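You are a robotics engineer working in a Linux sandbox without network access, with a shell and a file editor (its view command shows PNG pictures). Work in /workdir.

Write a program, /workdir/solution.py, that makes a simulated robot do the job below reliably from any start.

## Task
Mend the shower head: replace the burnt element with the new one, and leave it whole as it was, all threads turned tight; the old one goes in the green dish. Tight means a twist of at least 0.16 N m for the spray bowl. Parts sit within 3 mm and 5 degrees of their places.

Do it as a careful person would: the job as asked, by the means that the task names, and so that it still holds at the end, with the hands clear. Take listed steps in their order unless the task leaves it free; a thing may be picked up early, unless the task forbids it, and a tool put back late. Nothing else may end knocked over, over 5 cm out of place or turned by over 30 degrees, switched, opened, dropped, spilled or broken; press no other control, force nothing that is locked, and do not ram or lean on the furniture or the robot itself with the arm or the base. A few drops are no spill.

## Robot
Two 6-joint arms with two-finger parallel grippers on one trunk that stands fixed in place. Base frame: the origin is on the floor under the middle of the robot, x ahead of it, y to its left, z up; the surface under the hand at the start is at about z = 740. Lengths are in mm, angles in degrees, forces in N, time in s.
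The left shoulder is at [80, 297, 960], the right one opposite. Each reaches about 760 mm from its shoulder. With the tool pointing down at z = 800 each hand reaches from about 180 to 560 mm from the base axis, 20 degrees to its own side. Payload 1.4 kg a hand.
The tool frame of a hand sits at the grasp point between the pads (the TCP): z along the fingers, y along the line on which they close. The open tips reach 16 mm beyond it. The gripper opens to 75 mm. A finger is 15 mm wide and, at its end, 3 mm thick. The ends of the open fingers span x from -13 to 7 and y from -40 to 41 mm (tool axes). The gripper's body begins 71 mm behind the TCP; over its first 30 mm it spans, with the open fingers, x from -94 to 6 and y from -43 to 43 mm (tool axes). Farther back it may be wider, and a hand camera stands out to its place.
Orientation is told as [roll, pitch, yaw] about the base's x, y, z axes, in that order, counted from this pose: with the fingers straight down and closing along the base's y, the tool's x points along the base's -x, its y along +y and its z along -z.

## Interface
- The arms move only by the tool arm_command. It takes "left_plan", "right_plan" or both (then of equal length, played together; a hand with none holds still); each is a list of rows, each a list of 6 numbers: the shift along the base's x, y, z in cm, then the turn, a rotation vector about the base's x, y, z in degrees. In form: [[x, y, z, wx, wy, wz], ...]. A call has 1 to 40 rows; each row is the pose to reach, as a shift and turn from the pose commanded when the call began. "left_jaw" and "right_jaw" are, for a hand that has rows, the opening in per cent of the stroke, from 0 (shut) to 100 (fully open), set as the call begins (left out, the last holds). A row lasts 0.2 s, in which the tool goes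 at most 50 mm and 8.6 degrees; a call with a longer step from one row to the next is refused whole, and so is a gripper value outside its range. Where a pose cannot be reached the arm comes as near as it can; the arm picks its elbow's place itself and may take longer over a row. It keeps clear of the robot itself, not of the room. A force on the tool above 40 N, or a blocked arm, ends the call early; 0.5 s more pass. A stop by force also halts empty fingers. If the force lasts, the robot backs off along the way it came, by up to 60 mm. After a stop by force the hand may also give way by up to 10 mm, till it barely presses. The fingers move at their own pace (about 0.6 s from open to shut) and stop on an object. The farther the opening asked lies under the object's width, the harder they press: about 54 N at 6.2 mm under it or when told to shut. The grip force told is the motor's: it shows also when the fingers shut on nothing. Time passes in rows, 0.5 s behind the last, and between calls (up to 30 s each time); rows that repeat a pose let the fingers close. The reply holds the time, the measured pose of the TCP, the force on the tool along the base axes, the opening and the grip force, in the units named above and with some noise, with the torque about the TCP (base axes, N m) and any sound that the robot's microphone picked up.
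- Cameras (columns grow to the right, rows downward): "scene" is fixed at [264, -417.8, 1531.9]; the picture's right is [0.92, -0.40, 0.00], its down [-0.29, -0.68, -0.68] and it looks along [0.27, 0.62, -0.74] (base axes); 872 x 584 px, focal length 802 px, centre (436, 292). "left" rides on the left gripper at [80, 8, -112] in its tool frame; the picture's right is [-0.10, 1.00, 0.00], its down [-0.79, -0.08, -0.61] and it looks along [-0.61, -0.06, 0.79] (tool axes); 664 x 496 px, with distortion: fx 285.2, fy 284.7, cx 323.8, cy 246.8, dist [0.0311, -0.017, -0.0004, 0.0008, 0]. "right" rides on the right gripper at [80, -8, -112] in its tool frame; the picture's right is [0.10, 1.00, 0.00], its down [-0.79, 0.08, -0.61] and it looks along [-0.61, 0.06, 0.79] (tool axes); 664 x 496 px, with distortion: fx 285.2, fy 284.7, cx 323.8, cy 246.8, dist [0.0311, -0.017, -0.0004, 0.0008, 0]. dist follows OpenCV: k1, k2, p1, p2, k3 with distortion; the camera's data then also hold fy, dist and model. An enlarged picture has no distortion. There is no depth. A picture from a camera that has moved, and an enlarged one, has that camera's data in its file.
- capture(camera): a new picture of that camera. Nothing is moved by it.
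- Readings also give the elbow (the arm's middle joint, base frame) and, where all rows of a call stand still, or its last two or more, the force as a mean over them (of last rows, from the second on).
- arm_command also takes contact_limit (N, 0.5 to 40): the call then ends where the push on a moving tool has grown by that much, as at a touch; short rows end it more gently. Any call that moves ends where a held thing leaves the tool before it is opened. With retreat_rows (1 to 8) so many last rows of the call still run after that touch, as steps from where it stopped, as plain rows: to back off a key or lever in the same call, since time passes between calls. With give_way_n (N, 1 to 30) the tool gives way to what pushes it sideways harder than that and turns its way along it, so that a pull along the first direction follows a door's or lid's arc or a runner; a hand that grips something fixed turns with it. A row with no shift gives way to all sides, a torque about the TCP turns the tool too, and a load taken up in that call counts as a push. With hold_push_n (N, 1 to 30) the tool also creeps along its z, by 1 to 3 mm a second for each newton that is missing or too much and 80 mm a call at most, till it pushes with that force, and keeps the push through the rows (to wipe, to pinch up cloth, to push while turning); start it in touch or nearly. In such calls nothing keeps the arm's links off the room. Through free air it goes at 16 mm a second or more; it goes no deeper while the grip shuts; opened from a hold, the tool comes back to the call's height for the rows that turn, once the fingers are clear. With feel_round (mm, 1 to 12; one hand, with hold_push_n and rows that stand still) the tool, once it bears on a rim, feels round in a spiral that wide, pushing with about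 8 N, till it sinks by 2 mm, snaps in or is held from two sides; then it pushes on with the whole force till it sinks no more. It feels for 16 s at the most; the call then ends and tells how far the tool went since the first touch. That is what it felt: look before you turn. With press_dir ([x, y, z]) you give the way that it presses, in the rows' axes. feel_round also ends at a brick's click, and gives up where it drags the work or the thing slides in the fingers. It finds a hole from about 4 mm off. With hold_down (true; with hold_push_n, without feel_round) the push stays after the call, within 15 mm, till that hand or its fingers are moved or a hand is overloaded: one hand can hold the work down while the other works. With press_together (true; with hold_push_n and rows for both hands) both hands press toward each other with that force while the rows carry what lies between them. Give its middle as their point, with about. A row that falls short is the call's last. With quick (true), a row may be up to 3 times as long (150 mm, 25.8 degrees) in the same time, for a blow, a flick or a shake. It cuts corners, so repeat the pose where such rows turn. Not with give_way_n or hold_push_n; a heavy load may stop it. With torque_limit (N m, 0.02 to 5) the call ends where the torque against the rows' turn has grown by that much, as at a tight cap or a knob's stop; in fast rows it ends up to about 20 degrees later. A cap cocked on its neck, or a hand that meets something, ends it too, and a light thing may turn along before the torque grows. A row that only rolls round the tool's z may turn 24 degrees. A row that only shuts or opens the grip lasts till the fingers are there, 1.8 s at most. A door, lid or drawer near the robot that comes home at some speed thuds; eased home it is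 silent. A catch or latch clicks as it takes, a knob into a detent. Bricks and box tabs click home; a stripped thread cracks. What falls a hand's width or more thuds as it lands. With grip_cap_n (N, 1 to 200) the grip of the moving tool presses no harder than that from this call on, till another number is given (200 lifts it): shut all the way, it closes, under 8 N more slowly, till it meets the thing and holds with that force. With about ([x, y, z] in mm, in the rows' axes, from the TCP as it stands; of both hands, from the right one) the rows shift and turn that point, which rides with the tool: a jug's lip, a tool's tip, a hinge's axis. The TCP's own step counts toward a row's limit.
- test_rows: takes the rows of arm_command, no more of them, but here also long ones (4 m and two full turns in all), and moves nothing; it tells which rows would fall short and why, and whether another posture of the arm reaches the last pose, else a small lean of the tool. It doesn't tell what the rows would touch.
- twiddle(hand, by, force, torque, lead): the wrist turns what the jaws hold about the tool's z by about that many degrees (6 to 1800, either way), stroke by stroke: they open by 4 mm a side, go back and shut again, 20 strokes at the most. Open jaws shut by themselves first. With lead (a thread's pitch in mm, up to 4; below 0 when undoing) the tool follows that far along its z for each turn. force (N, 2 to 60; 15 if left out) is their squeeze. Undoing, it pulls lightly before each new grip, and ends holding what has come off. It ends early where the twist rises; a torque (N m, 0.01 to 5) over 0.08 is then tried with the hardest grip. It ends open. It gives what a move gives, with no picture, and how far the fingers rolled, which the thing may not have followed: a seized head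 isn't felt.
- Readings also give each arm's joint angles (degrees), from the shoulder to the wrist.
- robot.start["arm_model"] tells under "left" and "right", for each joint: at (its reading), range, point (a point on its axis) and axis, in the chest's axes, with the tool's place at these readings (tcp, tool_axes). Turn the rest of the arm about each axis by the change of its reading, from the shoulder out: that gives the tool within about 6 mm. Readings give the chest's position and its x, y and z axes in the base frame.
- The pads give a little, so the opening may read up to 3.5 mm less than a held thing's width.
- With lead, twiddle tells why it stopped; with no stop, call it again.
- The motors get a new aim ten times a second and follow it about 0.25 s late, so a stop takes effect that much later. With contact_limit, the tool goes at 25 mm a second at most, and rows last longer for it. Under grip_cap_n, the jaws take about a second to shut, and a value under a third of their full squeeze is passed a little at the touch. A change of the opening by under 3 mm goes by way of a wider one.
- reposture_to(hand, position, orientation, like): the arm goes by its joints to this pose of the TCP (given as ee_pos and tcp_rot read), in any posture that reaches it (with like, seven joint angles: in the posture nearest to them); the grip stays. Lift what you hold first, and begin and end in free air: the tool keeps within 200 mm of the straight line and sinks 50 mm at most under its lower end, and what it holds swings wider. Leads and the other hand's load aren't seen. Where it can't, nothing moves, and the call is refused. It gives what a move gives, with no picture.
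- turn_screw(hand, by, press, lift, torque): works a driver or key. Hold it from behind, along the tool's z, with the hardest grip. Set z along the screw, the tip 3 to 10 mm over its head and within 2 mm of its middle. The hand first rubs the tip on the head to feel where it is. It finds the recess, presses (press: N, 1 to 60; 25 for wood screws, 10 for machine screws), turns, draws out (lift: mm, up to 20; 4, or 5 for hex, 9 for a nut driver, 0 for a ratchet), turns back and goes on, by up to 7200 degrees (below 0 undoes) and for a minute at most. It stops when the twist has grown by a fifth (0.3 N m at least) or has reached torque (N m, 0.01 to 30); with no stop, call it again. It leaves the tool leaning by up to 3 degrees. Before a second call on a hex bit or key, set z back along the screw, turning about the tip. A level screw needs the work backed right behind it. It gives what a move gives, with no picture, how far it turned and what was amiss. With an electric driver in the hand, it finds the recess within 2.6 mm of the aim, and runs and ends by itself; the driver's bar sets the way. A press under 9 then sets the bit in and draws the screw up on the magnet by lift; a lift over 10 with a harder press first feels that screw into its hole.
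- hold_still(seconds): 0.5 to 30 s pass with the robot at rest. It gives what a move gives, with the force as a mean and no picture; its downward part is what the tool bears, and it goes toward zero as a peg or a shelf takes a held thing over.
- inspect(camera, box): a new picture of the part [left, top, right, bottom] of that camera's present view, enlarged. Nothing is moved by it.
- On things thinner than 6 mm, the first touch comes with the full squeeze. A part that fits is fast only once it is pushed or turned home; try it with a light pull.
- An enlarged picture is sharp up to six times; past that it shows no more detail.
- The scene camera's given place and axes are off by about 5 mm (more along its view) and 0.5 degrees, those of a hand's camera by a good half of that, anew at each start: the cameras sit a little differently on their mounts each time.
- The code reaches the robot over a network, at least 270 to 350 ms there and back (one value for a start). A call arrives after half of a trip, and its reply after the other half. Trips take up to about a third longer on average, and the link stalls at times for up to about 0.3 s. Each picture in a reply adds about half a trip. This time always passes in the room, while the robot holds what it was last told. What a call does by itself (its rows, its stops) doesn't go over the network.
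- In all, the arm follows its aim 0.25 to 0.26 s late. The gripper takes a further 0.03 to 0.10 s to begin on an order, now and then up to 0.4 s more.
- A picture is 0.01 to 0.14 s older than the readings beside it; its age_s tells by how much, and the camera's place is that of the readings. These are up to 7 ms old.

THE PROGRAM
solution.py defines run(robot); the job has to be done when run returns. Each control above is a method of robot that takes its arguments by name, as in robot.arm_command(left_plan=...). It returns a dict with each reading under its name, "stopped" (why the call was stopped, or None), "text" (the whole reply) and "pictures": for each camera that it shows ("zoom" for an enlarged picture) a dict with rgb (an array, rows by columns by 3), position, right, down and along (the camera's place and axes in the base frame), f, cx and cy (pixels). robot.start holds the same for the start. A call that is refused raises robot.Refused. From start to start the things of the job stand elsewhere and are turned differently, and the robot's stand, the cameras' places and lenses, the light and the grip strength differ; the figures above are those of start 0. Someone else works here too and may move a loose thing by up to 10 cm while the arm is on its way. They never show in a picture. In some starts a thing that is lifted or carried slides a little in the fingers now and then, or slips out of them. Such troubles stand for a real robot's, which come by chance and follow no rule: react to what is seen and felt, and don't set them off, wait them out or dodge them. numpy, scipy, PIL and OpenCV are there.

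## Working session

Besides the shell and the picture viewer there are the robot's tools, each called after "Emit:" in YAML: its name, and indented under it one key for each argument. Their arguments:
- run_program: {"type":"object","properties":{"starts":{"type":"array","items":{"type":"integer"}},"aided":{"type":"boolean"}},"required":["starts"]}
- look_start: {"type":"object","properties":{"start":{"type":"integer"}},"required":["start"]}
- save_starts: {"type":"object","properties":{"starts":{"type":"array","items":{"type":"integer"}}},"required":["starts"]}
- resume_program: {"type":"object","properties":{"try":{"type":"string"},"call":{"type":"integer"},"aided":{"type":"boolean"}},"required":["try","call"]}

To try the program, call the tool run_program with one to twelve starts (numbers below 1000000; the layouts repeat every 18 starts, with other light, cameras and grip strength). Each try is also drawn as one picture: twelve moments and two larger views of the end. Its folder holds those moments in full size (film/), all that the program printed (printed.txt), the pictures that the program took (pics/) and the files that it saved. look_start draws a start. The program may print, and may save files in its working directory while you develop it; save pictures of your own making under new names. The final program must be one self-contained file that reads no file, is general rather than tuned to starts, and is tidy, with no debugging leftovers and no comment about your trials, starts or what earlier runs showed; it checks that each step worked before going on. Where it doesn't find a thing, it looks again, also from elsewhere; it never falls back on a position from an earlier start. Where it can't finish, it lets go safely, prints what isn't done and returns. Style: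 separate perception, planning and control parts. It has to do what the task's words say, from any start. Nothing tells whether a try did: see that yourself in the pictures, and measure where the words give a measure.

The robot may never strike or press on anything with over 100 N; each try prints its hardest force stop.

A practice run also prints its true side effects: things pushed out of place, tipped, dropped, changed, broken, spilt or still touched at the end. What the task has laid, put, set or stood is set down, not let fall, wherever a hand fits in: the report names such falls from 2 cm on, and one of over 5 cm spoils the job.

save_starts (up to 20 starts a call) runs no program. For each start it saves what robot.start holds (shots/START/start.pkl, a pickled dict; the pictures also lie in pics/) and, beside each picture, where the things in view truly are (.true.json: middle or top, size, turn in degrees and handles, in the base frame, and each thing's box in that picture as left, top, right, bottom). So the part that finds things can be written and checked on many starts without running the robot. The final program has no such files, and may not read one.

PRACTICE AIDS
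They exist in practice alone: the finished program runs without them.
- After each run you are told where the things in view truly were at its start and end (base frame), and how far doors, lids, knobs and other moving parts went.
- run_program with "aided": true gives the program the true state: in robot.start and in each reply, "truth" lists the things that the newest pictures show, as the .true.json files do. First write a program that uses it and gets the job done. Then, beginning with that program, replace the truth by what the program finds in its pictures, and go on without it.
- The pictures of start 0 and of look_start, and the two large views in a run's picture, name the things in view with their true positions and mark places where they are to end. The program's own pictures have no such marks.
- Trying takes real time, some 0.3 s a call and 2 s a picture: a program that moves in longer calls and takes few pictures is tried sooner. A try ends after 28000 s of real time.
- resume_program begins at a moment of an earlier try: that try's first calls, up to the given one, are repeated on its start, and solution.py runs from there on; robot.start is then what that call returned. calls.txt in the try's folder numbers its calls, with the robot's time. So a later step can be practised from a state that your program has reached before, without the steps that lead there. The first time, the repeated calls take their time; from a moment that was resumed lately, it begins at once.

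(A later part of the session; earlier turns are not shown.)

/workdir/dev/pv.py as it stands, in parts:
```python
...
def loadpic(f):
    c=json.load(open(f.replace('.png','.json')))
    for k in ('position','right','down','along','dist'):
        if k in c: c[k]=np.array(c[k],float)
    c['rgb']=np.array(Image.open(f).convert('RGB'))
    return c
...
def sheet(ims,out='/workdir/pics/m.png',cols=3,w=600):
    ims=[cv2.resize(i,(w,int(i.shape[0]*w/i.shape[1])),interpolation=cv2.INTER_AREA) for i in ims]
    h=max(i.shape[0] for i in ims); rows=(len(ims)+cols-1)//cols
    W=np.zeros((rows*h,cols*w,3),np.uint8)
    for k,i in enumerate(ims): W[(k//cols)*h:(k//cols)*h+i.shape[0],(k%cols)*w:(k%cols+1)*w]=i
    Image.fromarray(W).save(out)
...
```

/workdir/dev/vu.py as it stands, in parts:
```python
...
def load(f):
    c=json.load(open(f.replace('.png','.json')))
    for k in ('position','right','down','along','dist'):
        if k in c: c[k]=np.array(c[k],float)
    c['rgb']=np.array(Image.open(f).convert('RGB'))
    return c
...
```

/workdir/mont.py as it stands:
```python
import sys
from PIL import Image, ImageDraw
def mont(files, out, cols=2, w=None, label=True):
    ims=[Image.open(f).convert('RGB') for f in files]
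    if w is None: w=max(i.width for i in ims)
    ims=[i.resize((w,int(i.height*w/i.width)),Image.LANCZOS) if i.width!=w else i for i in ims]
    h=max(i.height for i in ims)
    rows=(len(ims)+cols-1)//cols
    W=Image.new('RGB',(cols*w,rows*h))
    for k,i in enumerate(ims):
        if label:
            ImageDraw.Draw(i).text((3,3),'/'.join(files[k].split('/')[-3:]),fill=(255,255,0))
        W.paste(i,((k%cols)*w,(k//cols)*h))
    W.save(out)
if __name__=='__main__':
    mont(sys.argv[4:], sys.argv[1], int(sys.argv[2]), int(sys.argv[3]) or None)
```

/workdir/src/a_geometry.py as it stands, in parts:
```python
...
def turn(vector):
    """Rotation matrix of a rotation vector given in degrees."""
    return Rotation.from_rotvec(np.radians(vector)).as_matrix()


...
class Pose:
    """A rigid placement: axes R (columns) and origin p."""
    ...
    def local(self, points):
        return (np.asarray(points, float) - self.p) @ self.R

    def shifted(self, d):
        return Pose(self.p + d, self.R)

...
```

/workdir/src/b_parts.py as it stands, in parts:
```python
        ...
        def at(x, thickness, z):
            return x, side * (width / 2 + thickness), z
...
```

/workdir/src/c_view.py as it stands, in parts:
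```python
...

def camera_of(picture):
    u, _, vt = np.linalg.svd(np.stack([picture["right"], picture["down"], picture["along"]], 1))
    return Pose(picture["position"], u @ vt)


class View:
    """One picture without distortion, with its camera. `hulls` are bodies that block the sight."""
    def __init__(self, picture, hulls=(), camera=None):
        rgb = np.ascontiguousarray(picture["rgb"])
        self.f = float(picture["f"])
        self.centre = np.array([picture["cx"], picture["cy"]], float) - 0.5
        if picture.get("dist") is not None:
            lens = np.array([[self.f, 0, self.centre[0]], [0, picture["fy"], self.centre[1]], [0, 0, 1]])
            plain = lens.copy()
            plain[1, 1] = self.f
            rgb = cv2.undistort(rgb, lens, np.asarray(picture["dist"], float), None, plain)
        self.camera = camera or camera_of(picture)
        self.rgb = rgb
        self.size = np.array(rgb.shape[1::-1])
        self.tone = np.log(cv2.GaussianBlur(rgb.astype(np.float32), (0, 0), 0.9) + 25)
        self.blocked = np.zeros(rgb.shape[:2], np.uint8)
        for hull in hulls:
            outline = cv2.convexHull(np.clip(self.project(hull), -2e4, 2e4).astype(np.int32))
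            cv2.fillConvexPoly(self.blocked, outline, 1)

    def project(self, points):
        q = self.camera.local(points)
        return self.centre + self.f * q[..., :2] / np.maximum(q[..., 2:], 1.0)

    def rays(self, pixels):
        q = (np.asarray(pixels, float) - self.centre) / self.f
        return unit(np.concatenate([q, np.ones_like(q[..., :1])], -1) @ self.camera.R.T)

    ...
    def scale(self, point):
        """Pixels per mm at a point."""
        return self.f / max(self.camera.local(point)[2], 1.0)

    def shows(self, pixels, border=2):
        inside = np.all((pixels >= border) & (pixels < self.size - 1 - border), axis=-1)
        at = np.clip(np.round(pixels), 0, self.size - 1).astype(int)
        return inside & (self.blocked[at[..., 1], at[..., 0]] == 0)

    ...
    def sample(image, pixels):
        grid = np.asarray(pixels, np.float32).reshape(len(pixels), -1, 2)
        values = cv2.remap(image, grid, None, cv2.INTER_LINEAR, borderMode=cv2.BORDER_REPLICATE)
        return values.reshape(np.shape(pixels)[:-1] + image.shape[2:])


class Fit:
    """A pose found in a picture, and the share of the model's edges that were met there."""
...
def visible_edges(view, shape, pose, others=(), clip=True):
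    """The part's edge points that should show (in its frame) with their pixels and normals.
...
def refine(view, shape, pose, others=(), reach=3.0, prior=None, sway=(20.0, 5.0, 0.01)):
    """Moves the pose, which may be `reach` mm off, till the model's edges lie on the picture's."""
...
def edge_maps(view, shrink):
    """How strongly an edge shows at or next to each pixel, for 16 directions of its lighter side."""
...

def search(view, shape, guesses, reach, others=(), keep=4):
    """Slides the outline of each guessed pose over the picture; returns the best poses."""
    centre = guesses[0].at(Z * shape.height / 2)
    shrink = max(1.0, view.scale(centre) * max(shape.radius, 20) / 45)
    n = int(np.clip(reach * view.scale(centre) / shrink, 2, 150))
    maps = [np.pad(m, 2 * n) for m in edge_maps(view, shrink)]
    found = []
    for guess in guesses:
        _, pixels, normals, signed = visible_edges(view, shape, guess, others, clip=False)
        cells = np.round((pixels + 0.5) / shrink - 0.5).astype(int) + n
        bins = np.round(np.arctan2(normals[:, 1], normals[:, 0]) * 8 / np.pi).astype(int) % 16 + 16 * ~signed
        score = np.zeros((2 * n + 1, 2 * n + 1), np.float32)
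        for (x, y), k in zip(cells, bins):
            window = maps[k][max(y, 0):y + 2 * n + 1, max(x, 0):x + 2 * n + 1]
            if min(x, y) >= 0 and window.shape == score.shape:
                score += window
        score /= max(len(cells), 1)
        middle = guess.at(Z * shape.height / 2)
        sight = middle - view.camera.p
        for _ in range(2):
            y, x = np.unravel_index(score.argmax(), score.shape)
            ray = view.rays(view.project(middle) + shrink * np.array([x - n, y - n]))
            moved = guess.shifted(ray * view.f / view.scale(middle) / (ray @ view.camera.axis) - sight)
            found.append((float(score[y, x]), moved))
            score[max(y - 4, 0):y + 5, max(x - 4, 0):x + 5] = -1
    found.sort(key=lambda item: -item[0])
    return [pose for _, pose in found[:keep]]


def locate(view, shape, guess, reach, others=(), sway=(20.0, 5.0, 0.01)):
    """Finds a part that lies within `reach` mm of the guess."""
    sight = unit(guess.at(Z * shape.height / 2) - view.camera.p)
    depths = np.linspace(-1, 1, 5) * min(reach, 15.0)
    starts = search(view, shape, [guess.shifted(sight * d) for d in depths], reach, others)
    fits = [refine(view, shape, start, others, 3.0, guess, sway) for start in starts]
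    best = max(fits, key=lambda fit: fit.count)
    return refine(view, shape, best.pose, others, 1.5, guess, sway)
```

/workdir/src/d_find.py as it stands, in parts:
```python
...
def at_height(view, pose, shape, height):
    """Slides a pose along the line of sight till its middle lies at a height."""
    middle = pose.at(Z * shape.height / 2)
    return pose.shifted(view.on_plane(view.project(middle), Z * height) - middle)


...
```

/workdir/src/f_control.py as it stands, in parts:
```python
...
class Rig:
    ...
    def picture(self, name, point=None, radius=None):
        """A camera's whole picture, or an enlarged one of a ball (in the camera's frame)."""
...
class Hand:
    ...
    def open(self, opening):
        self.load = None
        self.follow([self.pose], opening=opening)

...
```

```bash
cd /workdir && cat dev/trace.py dev/x1.py dev/pv.py dev/x2.py; ls runs; ls shots/5 shots/5/pics; cat shots/5/pics/*scene*.true.json
```

```text
# ---------------- development only ----------------
import pickle as _pk, base64 as _b64, time as _tm
from PIL import Image as _Im
np.set_printoptions(precision=1,suppress=True,linewidth=200)
class Tracer:
    def __init__(s,robot):
        s._r=robot; s.start=robot.start; s.Refused=robot.Refused; s.n=0; s.truth={}; s.job=None; s.t=0
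    def __getattr__(s,name):
        def f(**kw):
            r=getattr(s._r,name)(**kw); s.n+=1; _T[0]=s
            t=r.get('truth')
            if t: s.truth={o['name']:o for o in (t['things'] if isinstance(t,dict) else t)}
            if 'time' in r and name not in('capture','inspect'):
                s.t=r['time']
                h=kw.get('hand') or ('left' if 'left_plan' in kw or 'right_plan' not in kw else 'right')
                plan=kw.get(h+'_plan'); o={k:v for k,v in kw.items() if not k.endswith('_plan')}
                ex=[l for l in r['text'].split('\n') if not l.startswith(("left joints","right joints",'left_','right_','time','chest'))]
                print(f"[{s.n}] t={r['time']} {name[:4]} {h} {len(plan) if plan else ''} {np.array(plan[-1])*[10,10,10,1,1,1] if plan else ''} {o or ''} -> p={r[h+'_ee_pos']} r={r[h+'_tcp_rot']} F={r[h+'_wrist_force']} Tz={r[h+'_torque'][2]} w={r[h+'_width']} g={r[h+'_grasp_force']} {ex or ''}")
            else: print(f"[{s.n}] {name} {kw}")
            return r
        return f
_T=[None]; _cnt=[0]
def tr(*names):
    T=_T[0].truth; print('      TRUE',[(n,T[n]['centre'],T[n]['yaw'],T[n]['tilt']) for n in T if 'centre' in T[n] and any(k in n for k in names)])
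def _name(shape):
    return next((k for k,v in globals().items() if v is shape and k.isupper()),'shape')
def _draw(view,shape,pose,others,tag):
    im=view.rgb.copy()
    p,px,n,sg=visible_edges(view,shape,pose,others)
    if len(p):
        o,c=nearest_edges(view,px,n,sg,2.5)
        for u,oo,cc in zip(px,o,c): cv2.circle(im,tuple(np.round(u*16).astype(int).tolist()),12,(0,255,0) if abs(oo)<1.2 and cc>.05 else (255,0,255),-1,cv2.LINE_AA,4)
    _cnt[0]+=1
    _Im.fromarray(im).save(f'fit{_T[0].n:03d}_{_cnt[0]:03d}_{tag}.jpg',quality=85)
_locate=locate
def locate(view,shape,guess,reach,others=(),**kw):
    f=_locate(view,shape,guess,reach,others,**kw)
    print(f"      fit {_name(shape)} p={f.pose.p} d={f.pose.p-guess.p} tilt={f.pose.axis*57.3} yaw={f.pose.yaw:.1f} share={f.share:.2f} n={f.count:.0f}")
    if DRAW: _draw(view,shape,f.pose,others,_name(shape))
    return f
_noz=fit_nozzles
def fit_nozzles(view,pose):
    f=_noz(view,pose)
    print(f"      dots p={f.pose.p} tilt={f.pose.axis[:2]*57.3} yaw={f.pose.yaw:.1f} share={f.share:.2f} n={f.count:.0f}")
    return f
_pins=fit_pins
def fit_pins(view,pose):
    f=_pins(view,pose)
    print(f"      pins yaw={f.pose.yaw:.1f} share={f.share:.2f} n={f.count:.0f}")
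    return f
_holes=fit_holes
def fit_holes(view,pose,others=()):
    f=_holes(view,pose,others)
    print(f"      holes p={f.pose.p} d={f.pose.p-pose.p} yaw={f.pose.yaw:.1f} from {pose.yaw:.1f} share={f.share:.2f} n={f.count:.0f}")
    if DRAW: _draw(view,SOCKET,f.pose,others,'holes')
    return f
DRAW=True
_SH={k:v for k,v in globals().items() if isinstance(v,Shape)}
def _enc(o,job):
    if isinstance(o,Pose): return ('P',o.p.tolist(),o.R.tolist())
    if isinstance(o,np.ndarray): return ('A',o.tolist())
    if isinstance(o,Part): return ('part',(job.parts+[job.housing]).index(o))
    if isinstance(o,(list,tuple)): return ('L',[_enc(x,job) for x in o])
    if isinstance(o,(bool,str,type(None))): return ('V',o)
    if isinstance(o,(int,float,np.number)): return ('V',float(o))
    return None
def _dec(e,job):
    return {'P':lambda:Pose(e[1],e[2]),'A':lambda:np.array(e[1]),'part':lambda:(job.parts+[job.housing])[e[1]],'L':lambda:[_dec(x,job) for x in e[1]],'V':lambda:e[1]}[e[0]]()
def checkpoint(job,tag):
    job.rig.call('hold_still',seconds=0.5)
    st={'job':{k:_enc(v,job) for k,v in vars(job).items() if k not in('parts','bowl','chamber','burnt','new','housing') and _enc(v,job)},
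        'places':[_enc(p.place,job) for p in job.parts+[job.housing]],
        'hands':{h.side:{k:_enc(v,job) for k,v in vars(h).items() if _enc(v,job)} for h in (job.left,job.right)},
        'wide':{k:(v.f,v.centre.tolist(),v.size.tolist(),_enc(v.camera,job)) for k,v in job.rig.wide.items()},'n':job.rig.robot.n}
    open(f'state_{tag}.txt','w').write(repr(st)); print(f'=== checkpoint {tag} at call {job.rig.robot.n}')
def restore(robot,st):
    job=Job.__new__(Job); R=Tracer(robot); R.n=st['n']; _T[0]=R
    def rig_init(s,robot):
        s.robot=robot; s.readings=dict(robot.start); s.wide={}
        for k,(f,c,sz,cam) in st['wide'].items():
            v=View.__new__(View); v.f,v.centre,v.size,v.camera=f,np.array(c),np.array(sz),_dec(cam,None); s.wide[k]=v
    Rig.__init__=rig_init; job.__init__(R)
    for k,e in st['job'].items(): setattr(job,k,_dec(e,job))
    for p,e in zip(job.parts+[job.housing],st['places']): p.place=_dec(e,job)
    for h in (job.left,job.right):
        for k,e in st['hands'][h.side].items(): setattr(h,k,_dec(e,job))
    return job
def run(robot):
    j=restore(robot,STATE); L=j.left; R=j.right; bowl=j.bowl
    L.hop(L.upright_at(j.housing.place.at(Z*53),L.yaw-35))
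    j.line_up(L,51,1.0,None,10)
    L.press(3,2.0)
    print('PRESSED',j.see_held(L).p); tr('bowl','housing')
    j.start_thread()
    print('STARTED',j.see_held(L).p); tr('bowl','housing')
    for k in range(10):
        j.swing_back(j.tightening)
        h,b=j.see_joint(40,8); s=h.inverse()@b; print('FREE',s.p,s.axis*57.3)
        j.home_in(L,bowl,j.yaws[-1],within=2.0)
        j.take(L,bowl)
        y0=L.yaw
        stop=L.turn_along(j.tightening,1.0,-1.0,torque_limit=0.25)
        h,b=j.see_joint(40,8); s=h.inverse()@b
        print('STROKE',k,stop,'turned',y0-L.yaw,'h',s.p,L.reading('torque')); tr('bowl','housing')
        if stop and s.p[2]<37: break
    checkpoint(j,'stopped')
    for k in range(6):
        p=L.pose
        L.follow([p.turned(turn(-Z*2.5),p.at(PAD))],pace=GENTLE)
        print('STEP',k,'yaw',L.yaw,'T',L.reading('torque')); L.look(); tr('bowl','housing')
import json, pickle, glob, time, sys, os
from PIL import Image
for _f in ('a_geometry','b_models','b_parts','c_view','d_find'): exec(open(f'/workdir/src/{_f}.py').read())
np.set_printoptions(precision=2,suppress=True,linewidth=170)
def loadpic(f):
    c=json.load(open(f.replace('.png','.json')))
    for k in ('position','right','down','along','dist'):
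        if k in c: c[k]=np.array(c[k],float)
    c['rgb']=np.array(Image.open(f).convert('RGB'))
    return c
def overlay(view,items,others=(),im=None):
    im=view.rgb.copy() if im is None else im
    for shape,pose in items:
        p,px,n,sg=visible_edges(view,shape,pose,others)
        if not len(p): continue
        o,c=nearest_edges(view,px,n,sg,2.5)
        for u,oo,cc in zip(px,o,c):
            cv2.circle(im,tuple(np.round(u*16).astype(int).tolist()),14,(0,255,0) if abs(oo)<1.2 and cc>.05 else (255,0,255),-1,cv2.LINE_AA,4)
    return im
def sheet(ims,out='/workdir/pics/m.png',cols=3,w=600):
    ims=[cv2.resize(i,(w,int(i.shape[0]*w/i.shape[1])),interpolation=cv2.INTER_AREA) for i in ims]
    h=max(i.shape[0] for i in ims); rows=(len(ims)+cols-1)//cols
    W=np.zeros((rows*h,cols*w,3),np.uint8)
    for k,i in enumerate(ims): W[(k//cols)*h:(k//cols)*h+i.shape[0],(k%cols)*w:(k%cols+1)*w]=i
    Image.fromarray(W).save(out)
def tool_of(r,h='left'):
    return Pose(r[h+'_ee_pos'],Rotation.from_euler('xyz',r[h+'_tcp_rot'],degrees=True).as_matrix()@FINGERS_DOWN)
def shot(k): return pickle.load(open(f'/workdir/shots/{k}/start.pkl','rb'))
def logof(run):
    return {e[0]:e for e in pickle.load(open(f'/workdir/runs/{run}/log.pkl','rb'))}
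def run(robot):
    j=restore(robot,STATE); L=j.left
    import io,contextlib
    rng=np.random.default_rng(1)
    B=ARM_BASES['left']
    for yaw,lean,lift in ((-30,54,25),(-85,32,16),(25,32,16)):
        L.follow([j.bowl.grasp(yaw,lift,lean)])
        t=L.pose
        W=t.at([-43.9,0,-166.3]); out=unit(flat(W-B)); ac=np.cross(Z,out)
        d=unit(t.axis-(t.axis@ac)*ac); P=W-73.7*d
        up=unit(np.cross(P-B-20*out,ac)); print(up)
        def A(t,f): return t.shifted(up*12*f)
        def Bv(t,f): return A(t,f).turned(turn(Z*0.5*f),B)
        def C(t,f): return Bv(t,f).turned(turn(np.cross(d,ac)*1.3*f),W)
        fast=[.5,1,1,.5,0,0]; slow=[.5,1,1,.6,.3,.12,0,0]
        for name,fn,fs in (('A fast',A,fast),('A slow',A,slow),('B slow',Bv,slow),('C slow',C,slow)):
            errs=[];F=[]
            for k in range(13):
                want=rng.uniform(-2,2,3) if k%2==0 else -want; t=L.pose
                rows=[fn(t.shifted(want*min(1,(i+1)/3)),f) for i,f in enumerate(fs)]
                with contextlib.redirect_stdout(io.StringIO()): L.play(rows)
                e=L.pose.p-t.p-want
                if k: errs.append([e@out,e@np.cross(Z,out),e[2]]); F.append(round(float(np.array(L.reading('wrist_force'))@out),1))
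            print(yaw,name,'std',np.std(errs,0).round(2).tolist(),F)
002_start0
003_start15
004_start15
005_start15
006_start15
007_start15
008_start15
009_start15
010_start15
011_start15
012_start15
013_start14
014_start14
015_start14
016_start14
017_start14
018_start14
019_start14
020_start14
021_start14
022_start14
023_start14
024_start14
025_start14
026_start14
027_start14
028_start14
029_start14
030_start14
shots/5:
pics
start.pkl

shots/5/pics:
000_left.json
000_left.png
000_left.true.json
000_right.json
000_right.png
000_right.true.json
000_scene.json
000_scene.png
000_scene.true.json
{"time_s": 0.0, "things": [{"name": "new element", "centre": [457.0, 153.0, 768.0], "size": [32.0, 32.0, 49.0], "yaw": -154.0, "tilt": 90, "foot_top_z": [745.0, 790.0], "box": [416, 337, 448, 367]}, {"name": "spray bowl", "centre": [475.0, 240.0, 824.0], "size": [112.0, 112.0, 72.0], "yaw": -90.0, "tilt": 0, "foot_top_z": [788.0, 860.0], "box": [393, 263, 461, 330]}, {"name": "scrap dish", "top": [475.0, -25.0, 756.0], "size": [104.0, 104.0], "yaw": -90.0}, {"name": "shower housing", "centre": [507.0, 240.0, 774.0], "size": [104.0, 167.0, 45.0], "yaw": -90.0, "tilt": 0, "foot_top_z": [752.0, 797.0], "box": [396, 295, 494, 340]}, {"name": "green dish", "centre": [475.0, -25.0, 763.0], "size": [110.0, 110.0, 22.0], "yaw": -90.0, "tilt": 0, "foot_top_z": [752.0, 774.0], "box": [441, 397, 533, 475]}, {"name": "shower work board", "centre": [535.0, 240.0, 761.0], "size": [720.0, 340.0, 42.0], "yaw": -90.0, "tilt": 0, "foot_top_z": [740.0, 782.0], "box": [326, 189, 659, 519]}]}
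```

View /workdir/start0/pics/000_scene.png

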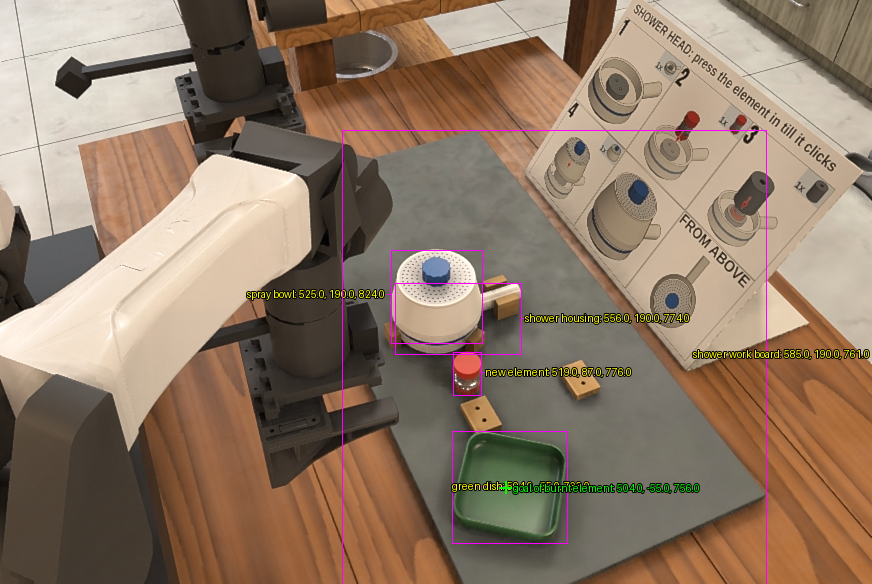

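```bash
cd /workdir && ls runs/022_start14 runs/022_start14/film | head -80; for r in 021 022 023 024 025 026 027 028; do ls runs/${r}_start14/pics/*scene*.png 2>/dev/null; done; python - <<'E'
import json
for k in range(18):
    t=json.load(open(f'shots/{k}/pics/000_scene.true.json'))['things']
    print(k,[(o['name'],o.get('centre'),o['yaw'],o.get('tilt')) for o in t if o['name'] in('new element','green dish','spray bowl')])
E
```

```text
runs/022_start14:
calls.txt
film
film.png
fit193_001_ELEMENT.jpg
fit195_002_ELEMENT.jpg
fit199_003_ELEMENT.jpg
fit203_004_ELEMENT.jpg
pics
printed.txt
solution.py
state_atnew.txt
state_holding.txt

runs/022_start14/film:
00_299s.png
01_317s.png
02_317s.png
03_336s.png
04_354s.png
05_374s.png
06_374s.png
07_396s.png
08_419s.png
09_442s.png
10_442s.png
11_455s.png
0 [('new element', [519.0, 87.0, 776.0], 66.0, 0), ('spray bowl', [525.0, 190.0, 824.0], -90.0, 0), ('green dish', [504.0, -55.0, 763.0], 143.0, 0)]
1 [('new element', [474.0, -28.0, 776.0], 99.0, 0), ('spray bowl', [525.0, 140.0, 824.0], -90.0, 0), ('green dish', [525.0, -125.0, 763.0], -90.0, 0)]
2 [('new element', [428.0, 244.0, 776.0], -169.0, 0), ('spray bowl', [525.0, 240.0, 824.0], -90.0, 0), ('green dish', [525.0, -25.0, 763.0], -90.0, 0)]
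3 [('new element', [430.0, -50.0, 776.0], 61.0, 0), ('spray bowl', [525.0, 90.0, 824.0], -90.0, 0), ('green dish', [516.0, -159.0, 763.0], 150.0, 0)]
4 [('new element', [449.0, 36.0, 776.0], 38.0, 0), ('spray bowl', [475.0, 140.0, 824.0], -90.0, 0), ('green dish', [475.0, -125.0, 763.0], -90.0, 0)]
5 [('new element', [457.0, 153.0, 768.0], -154.0, 90), ('spray bowl', [475.0, 240.0, 824.0], -90.0, 0), ('green dish', [475.0, -25.0, 763.0], -90.0, 0)]
6 [('new element', [610.0, 122.0, 776.0], 146.0, 0), ('spray bowl', [525.0, 240.0, 824.0], -90.0, 0), ('green dish', [525.0, -25.0, 763.0], -90.0, 0)]
7 [('new element', [428.0, 121.0, 776.0], 178.0, 0), ('spray bowl', [525.0, 140.0, 824.0], -90.0, 0), ('green dish', [525.0, -125.0, 763.0], -90.0, 0)]
8 [('new element', [560.0, 0.0, 776.0], -105.0, 0), ('spray bowl', [525.0, 140.0, 824.0], -90.0, 0), ('green dish', [501.0, -107.0, 763.0], -179.0, 0)]
9 [('new element', [374.0, 106.0, 776.0], 179.0, 0), ('spray bowl', [475.0, 140.0, 824.0], -90.0, 0), ('green dish', [493.0, -102.0, 763.0], -16.0, 0)]
10 [('new element', [537.0, 28.0, 776.0], -14.0, 0), ('spray bowl', [475.0, 190.0, 824.0], -90.0, 0), ('green dish', [475.0, -75.0, 763.0], -90.0, 0)]
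11 [('new element', [579.0, 16.0, 776.0], -21.0, 0), ('spray bowl', [525.0, 140.0, 824.0], -90.0, 0), ('green dish', [454.0, -68.0, 763.0], 123.0, 0)]
12 [('new element', [427.0, 98.0, 768.0], 34.0, 90), ('spray bowl', [475.0, 190.0, 824.0], -90.0, 0), ('green dish', [475.0, -75.0, 763.0], -90.0, 0)]
13 [('new element', [465.0, 10.0, 776.0], 10.0, 0), ('spray bowl', [525.0, 140.0, 824.0], -90.0, 0), ('green dish', [525.0, -125.0, 763.0], -90.0, 0)]
14 [('new element', [433.0, -92.0, 776.0], 23.0, 0), ('spray bowl', [525.0, 40.0, 824.0], -90.0, 0), ('green dish', [525.0, -225.0, 763.0], -90.0, 0)]
15 [('new element', [532.0, 87.0, 776.0], 104.0, 0), ('spray bowl', [475.0, 190.0, 824.0], -90.0, 0), ('green dish', [475.0, -75.0, 763.0], -90.0, 0)]
16 [('new element', [498.0, 121.0, 776.0], 136.0, 0), ('spray bowl', [475.0, 240.0, 824.0], -90.0, 0), ('green dish', [372.0, 105.0, 763.0], -10.0, 0)]
17 [('new element', [493.0, 79.0, 776.0], 94.0, 0), ('spray bowl', [475.0, 190.0, 824.0], -90.0, 0), ('green dish', [376.0, -3.0, 763.0], 134.0, 0)]
```

```bash
cd /workdir && ls runs/*/pics/*scene*.png | head -40; python mont.py pics/m.png 2 872 runs/022_start14/film/03_336s.png runs/022_start14/film/07_396s.png shots/5/pics/000_scene.png shots/12/pics/000_scene.png
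```

```text
runs/002_start0/pics/000_scene.png
runs/003_start15/pics/000_scene.png
runs/003_start15/pics/010_scene.png
runs/004_start15/pics/000_scene.png
runs/007_start15/pics/054_scene.png
runs/008_start15/pics/072_scene.png
runs/009_start15/pics/097_scene.png
runs/010_start15/pics/098_scene.png
runs/010_start15/pics/124_scene.png
runs/011_start15/pics/125_scene.png
runs/011_start15/pics/126_scene.png
runs/012_start15/pics/000_scene.png
runs/013_start14/pics/000_scene.png
runs/013_start14/pics/004_scene.png
runs/014_start14/pics/000_scene.png
runs/014_start14/pics/004_scene.png
runs/018_start14/pics/000_scene.png
runs/018_start14/pics/004_scene.png
```

View /workdir/pics/m.png

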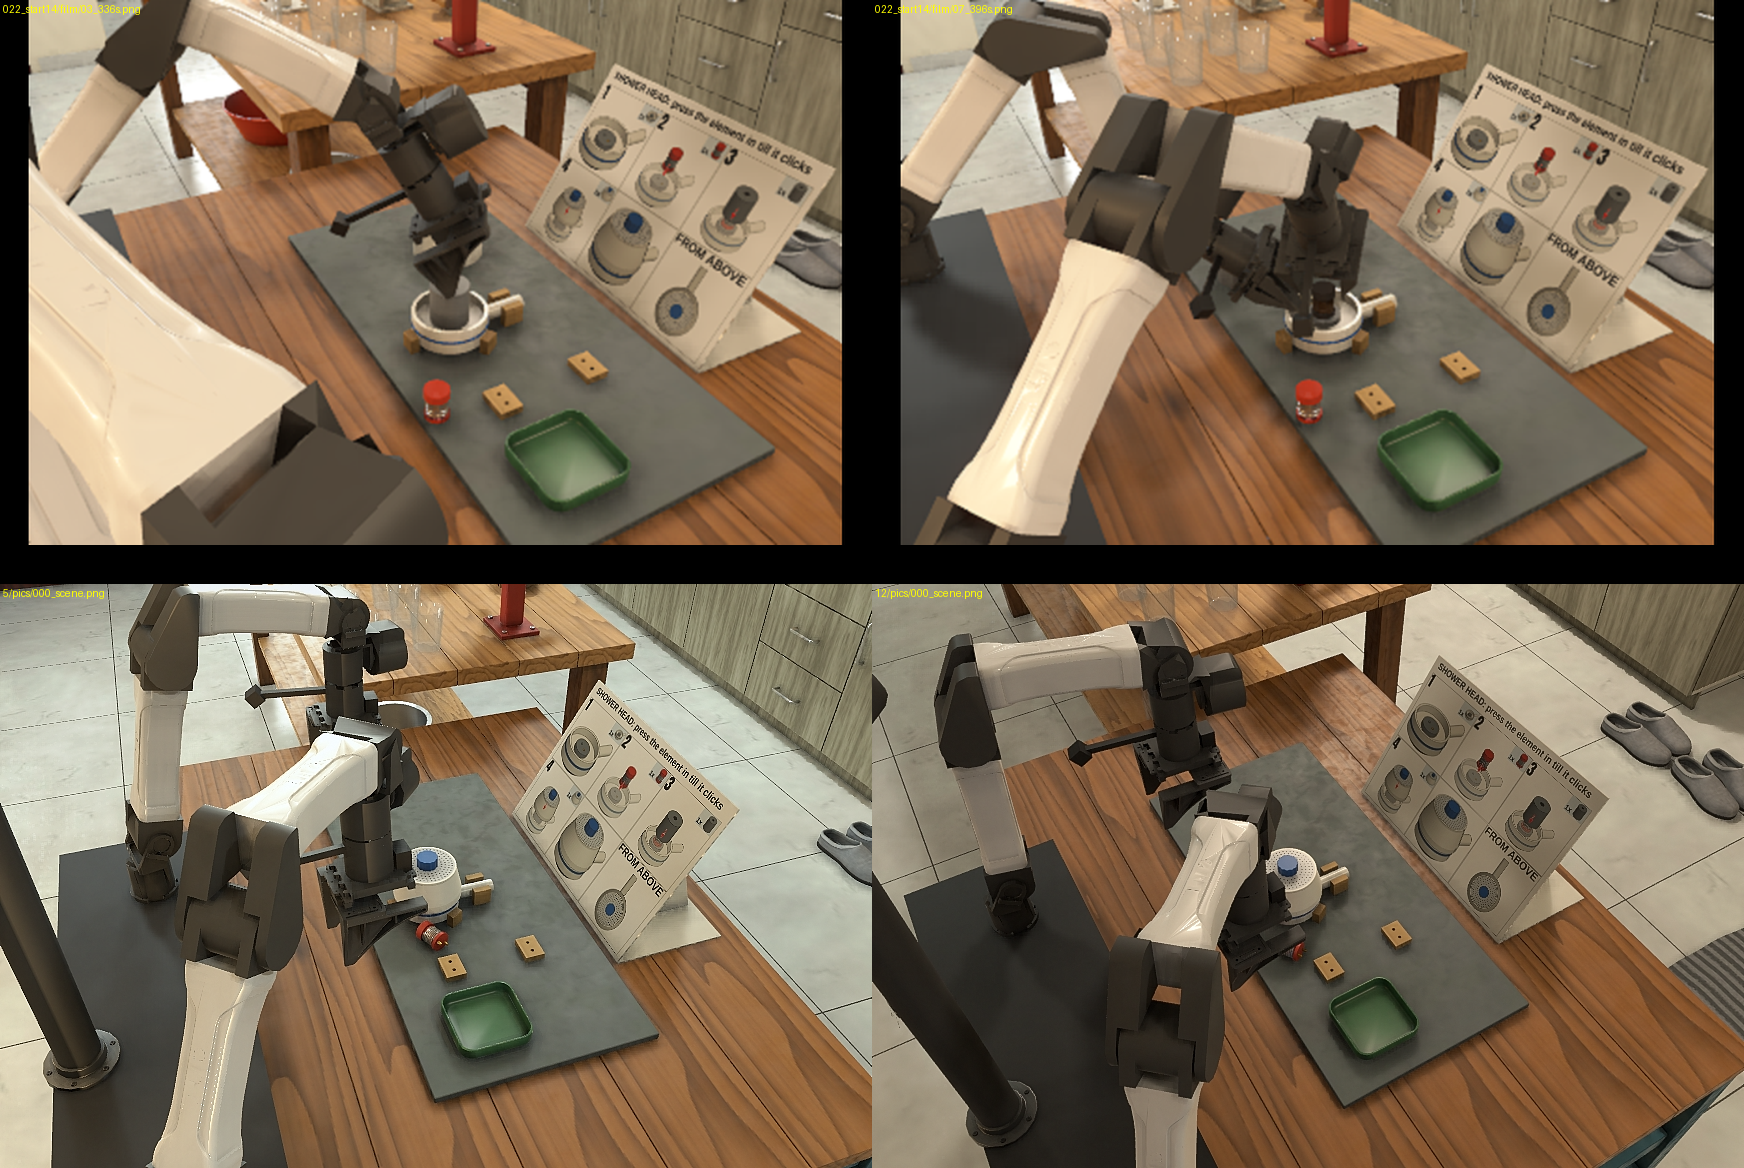

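```bash
cd /workdir && cat > /tmp/t.py <<'E'
exec(open('/workdir/dev/pv.py').read())
ims=[]
for f,c in (('runs/018_start14/pics/004_scene.png',(525,40)),('shots/5/pics/000_left.png',(475,240)),('shots/12/pics/000_left.png',(475,190)),('shots/2/pics/000_left.png',(525,240)),('shots/9/pics/000_left.png',(475,140)),('shots/12/pics/000_right.png',(475,190))):
    v=View(loadpic(f))
    g=np.arange(-150,150,.5)
    P=np.stack(np.broadcast_arrays(c[0]-g[:,None],c[1]-g[None,:],782.),-1)
    im=v.sample(v.rgb,v.project(P)).copy()
    for k in range(0,600,100): cv2.line(im,(k,0),(k,600),(255,255,0),1); cv2.line(im,(0,k),(600,k),(255,255,0),1)
    ims.append(im)
sheet(ims)
E
python /tmp/t.py
```

```text
(no output)
```

View /workdir/pics/m.png

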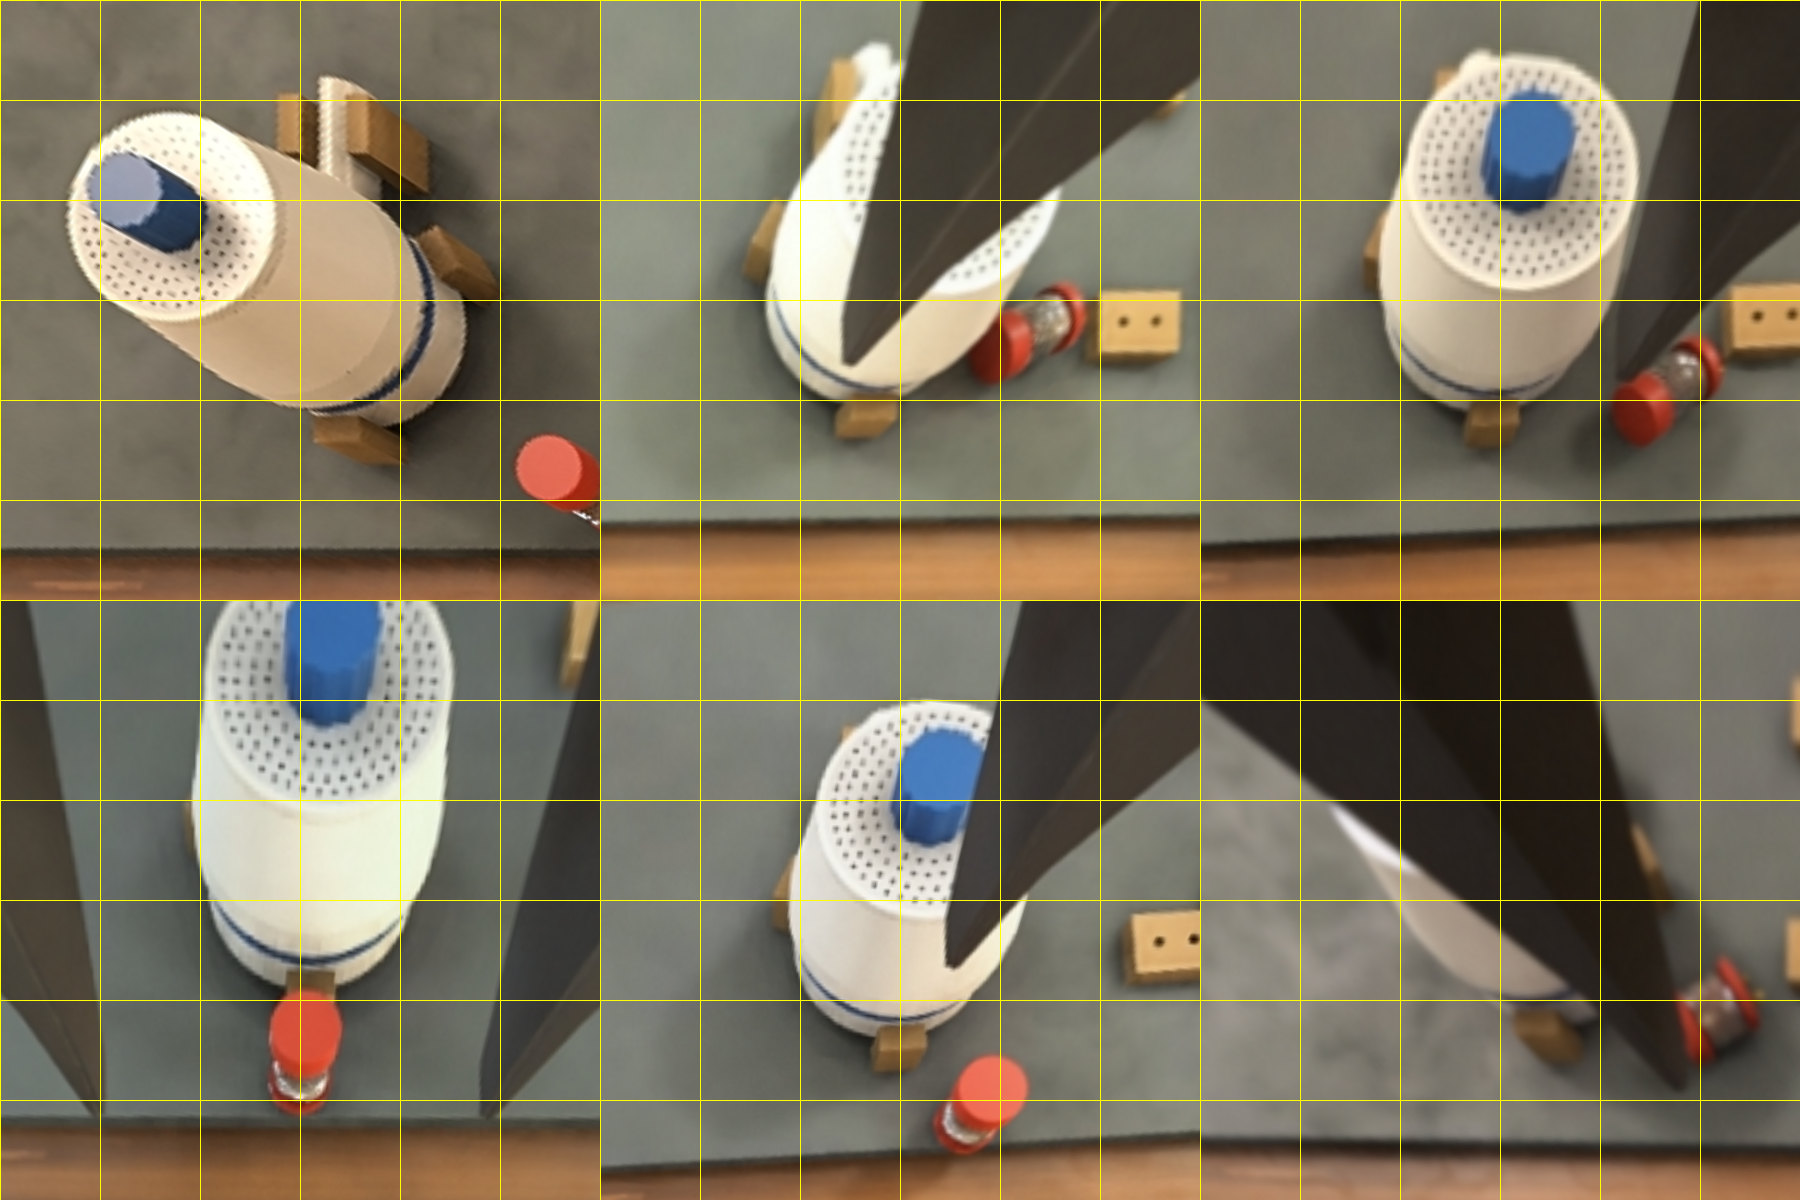

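```bash
cd /workdir && python - <<'E'
import re
s=open('src/c_view.py').read()
old=s[s.index('def search(view'):s.index('def locate(')]
new='''def search(view, shape, guesses, reach, others=(), keep=4, detail=45):
    """Slides the outline of each guessed pose over the picture; returns the best scores and poses.

    detail: the part's radius in pixels, at most, when the picture is shrunk for this.
    """
    centre = guesses[0].at(Z * shape.height / 2)
    shrink = max(1.0, round(2 * view.scale(centre) * max(shape.radius, 20) / detail) / 2)
    n = int(np.clip(reach * view.scale(centre) / shrink, 2, MAP_BORDER / 2))
    if shrink not in view.maps:
        view.maps[shrink] = [np.pad(m, MAP_BORDER) for m in edge_maps(view, shrink)]
    found = []
    for guess in guesses:
        _, pixels, normals, signed = visible_edges(view, shape, guess, others, clip=False)
        cells = np.round((pixels + 0.5) / shrink - 0.5).astype(int) + MAP_BORDER - n
        bins = np.round(np.arctan2(normals[:, 1], normals[:, 0]) * 8 / np.pi).astype(int) % 16 + 16 * ~signed
        score = np.zeros((2 * n + 1, 2 * n + 1), np.float32)
        for (x, y), k in zip(cells, bins):
            window = view.maps[shrink][k][max(y, 0):y + 2 * n + 1, max(x, 0):x + 2 * n + 1]
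            if min(x, y) >= 0 and window.shape == score.shape:
                score += window
        score /= max(len(cells), 20)
        middle = guess.at(Z * shape.height / 2)
        sight = middle - view.camera.p
        for _ in range(2):
            y, x = np.unravel_index(score.argmax(), score.shape)
            ray = view.rays(view.project(middle) + shrink * np.array([x - n, y - n]))
            moved = guess.shifted(ray * view.f / view.scale(middle) / (ray @ view.camera.axis) - sight)
            found.append((float(score[y, x]), moved))
            score[max(y - 4, 0):y + 5, max(x - 4, 0):x + 5] = -1
    return sorted(found, key=lambda item: -item[0])[:keep]


'''
s=s.replace(old,new)
s=s.replace("for start in starts]\n    best = max(fits","for _, start in starts]\n    best = max(fits")
s=s.replace("        self.blocked = np.zeros(rgb.shape[:2], np.uint8)\n","        self.maps = {}\n        self.blocked = np.zeros(rgb.shape[:2], np.uint8)\n")
s=s.replace("def camera_of(picture):","MAP_BORDER = 300\n\n\ndef camera_of(picture):")
open('src/c_view.py','w').write(s)
E
cat >> src/d_find.py <<'E'


def resting_poses(shape, spot, step):
    """The ways in which a part can stand or lie on a spot."""
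    lying = [turn(Z * angle) @ turn(Y * 90) for angle in np.arange(0, 360, step)]
    return [Pose(spot)] + [Pose(spot + Z * shape.radius - R @ Z * shape.height / 2, R) for R in lying]


def top_shows(view, shape, pose, colour):
    """Whether the top end of a part has a colour."""
    radius, height = shape.profile[-2]
    points = [[0, 0, height - 8]] + [turn(Z * a) @ [radius / 2, 0, height - 4] for a in (0, 90, 180, 270)]
    return colour(view.sample(view.tone, view.project(pose.at(points)))).mean() > 0.5


def likely_spots(view, shape, spots, colour, others):
    """Where a part seems to stand or lie in a wide picture: scores and spots on the board."""
    found = []
    for spot in spots:
        if view.camera.local(spot)[2] > 100 and view.shows(view.project(spot)):
            for score, pose in search(view, shape, resting_poses(shape, spot, 20), 45, others, 3, 20):
                middle = at_height(view, pose, shape, spot[2] + shape.height / 2).at(Z * shape.height / 2)
                if colour is None or top_shows(view, shape, pose, colour):
                    found.append((score, middle - Z * shape.height / 2))
    found.sort(key=lambda item: -item[0])
    return [(score, spot) for k, (score, spot) in enumerate(found)
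            if all(np.linalg.norm(spot - better) > shape.radius for _, better in found[:k])]


def fit_resting(view, shape, spot, colour, others):
    """Fits a part that stands or lies about a spot, in an enlarged picture."""
    fits = [Fit(Pose(spot))]
    for _, start in search(view, shape, resting_poses(shape, spot, 12), 30, others, 8, 25):
        fit = refine(view, shape, start, others, 4.0, sway=(20.0, 15.0, 0.01))
        if colour is None or top_shows(view, shape, fit.pose, colour):
            fits.append(fit)
    return max(fits, key=lambda fit: fit.share * fit.count)
E
python mont.py pics/m.png 3 600 runs/009_start15/pics/097_scene.png runs/010_start15/pics/098_scene.png runs/010_start15/pics/124_scene.png runs/011_start15/pics/125_scene.png runs/011_start15/pics/126_scene.png runs/008_start15/pics/072_scene.png
```

```text
(no output)
```

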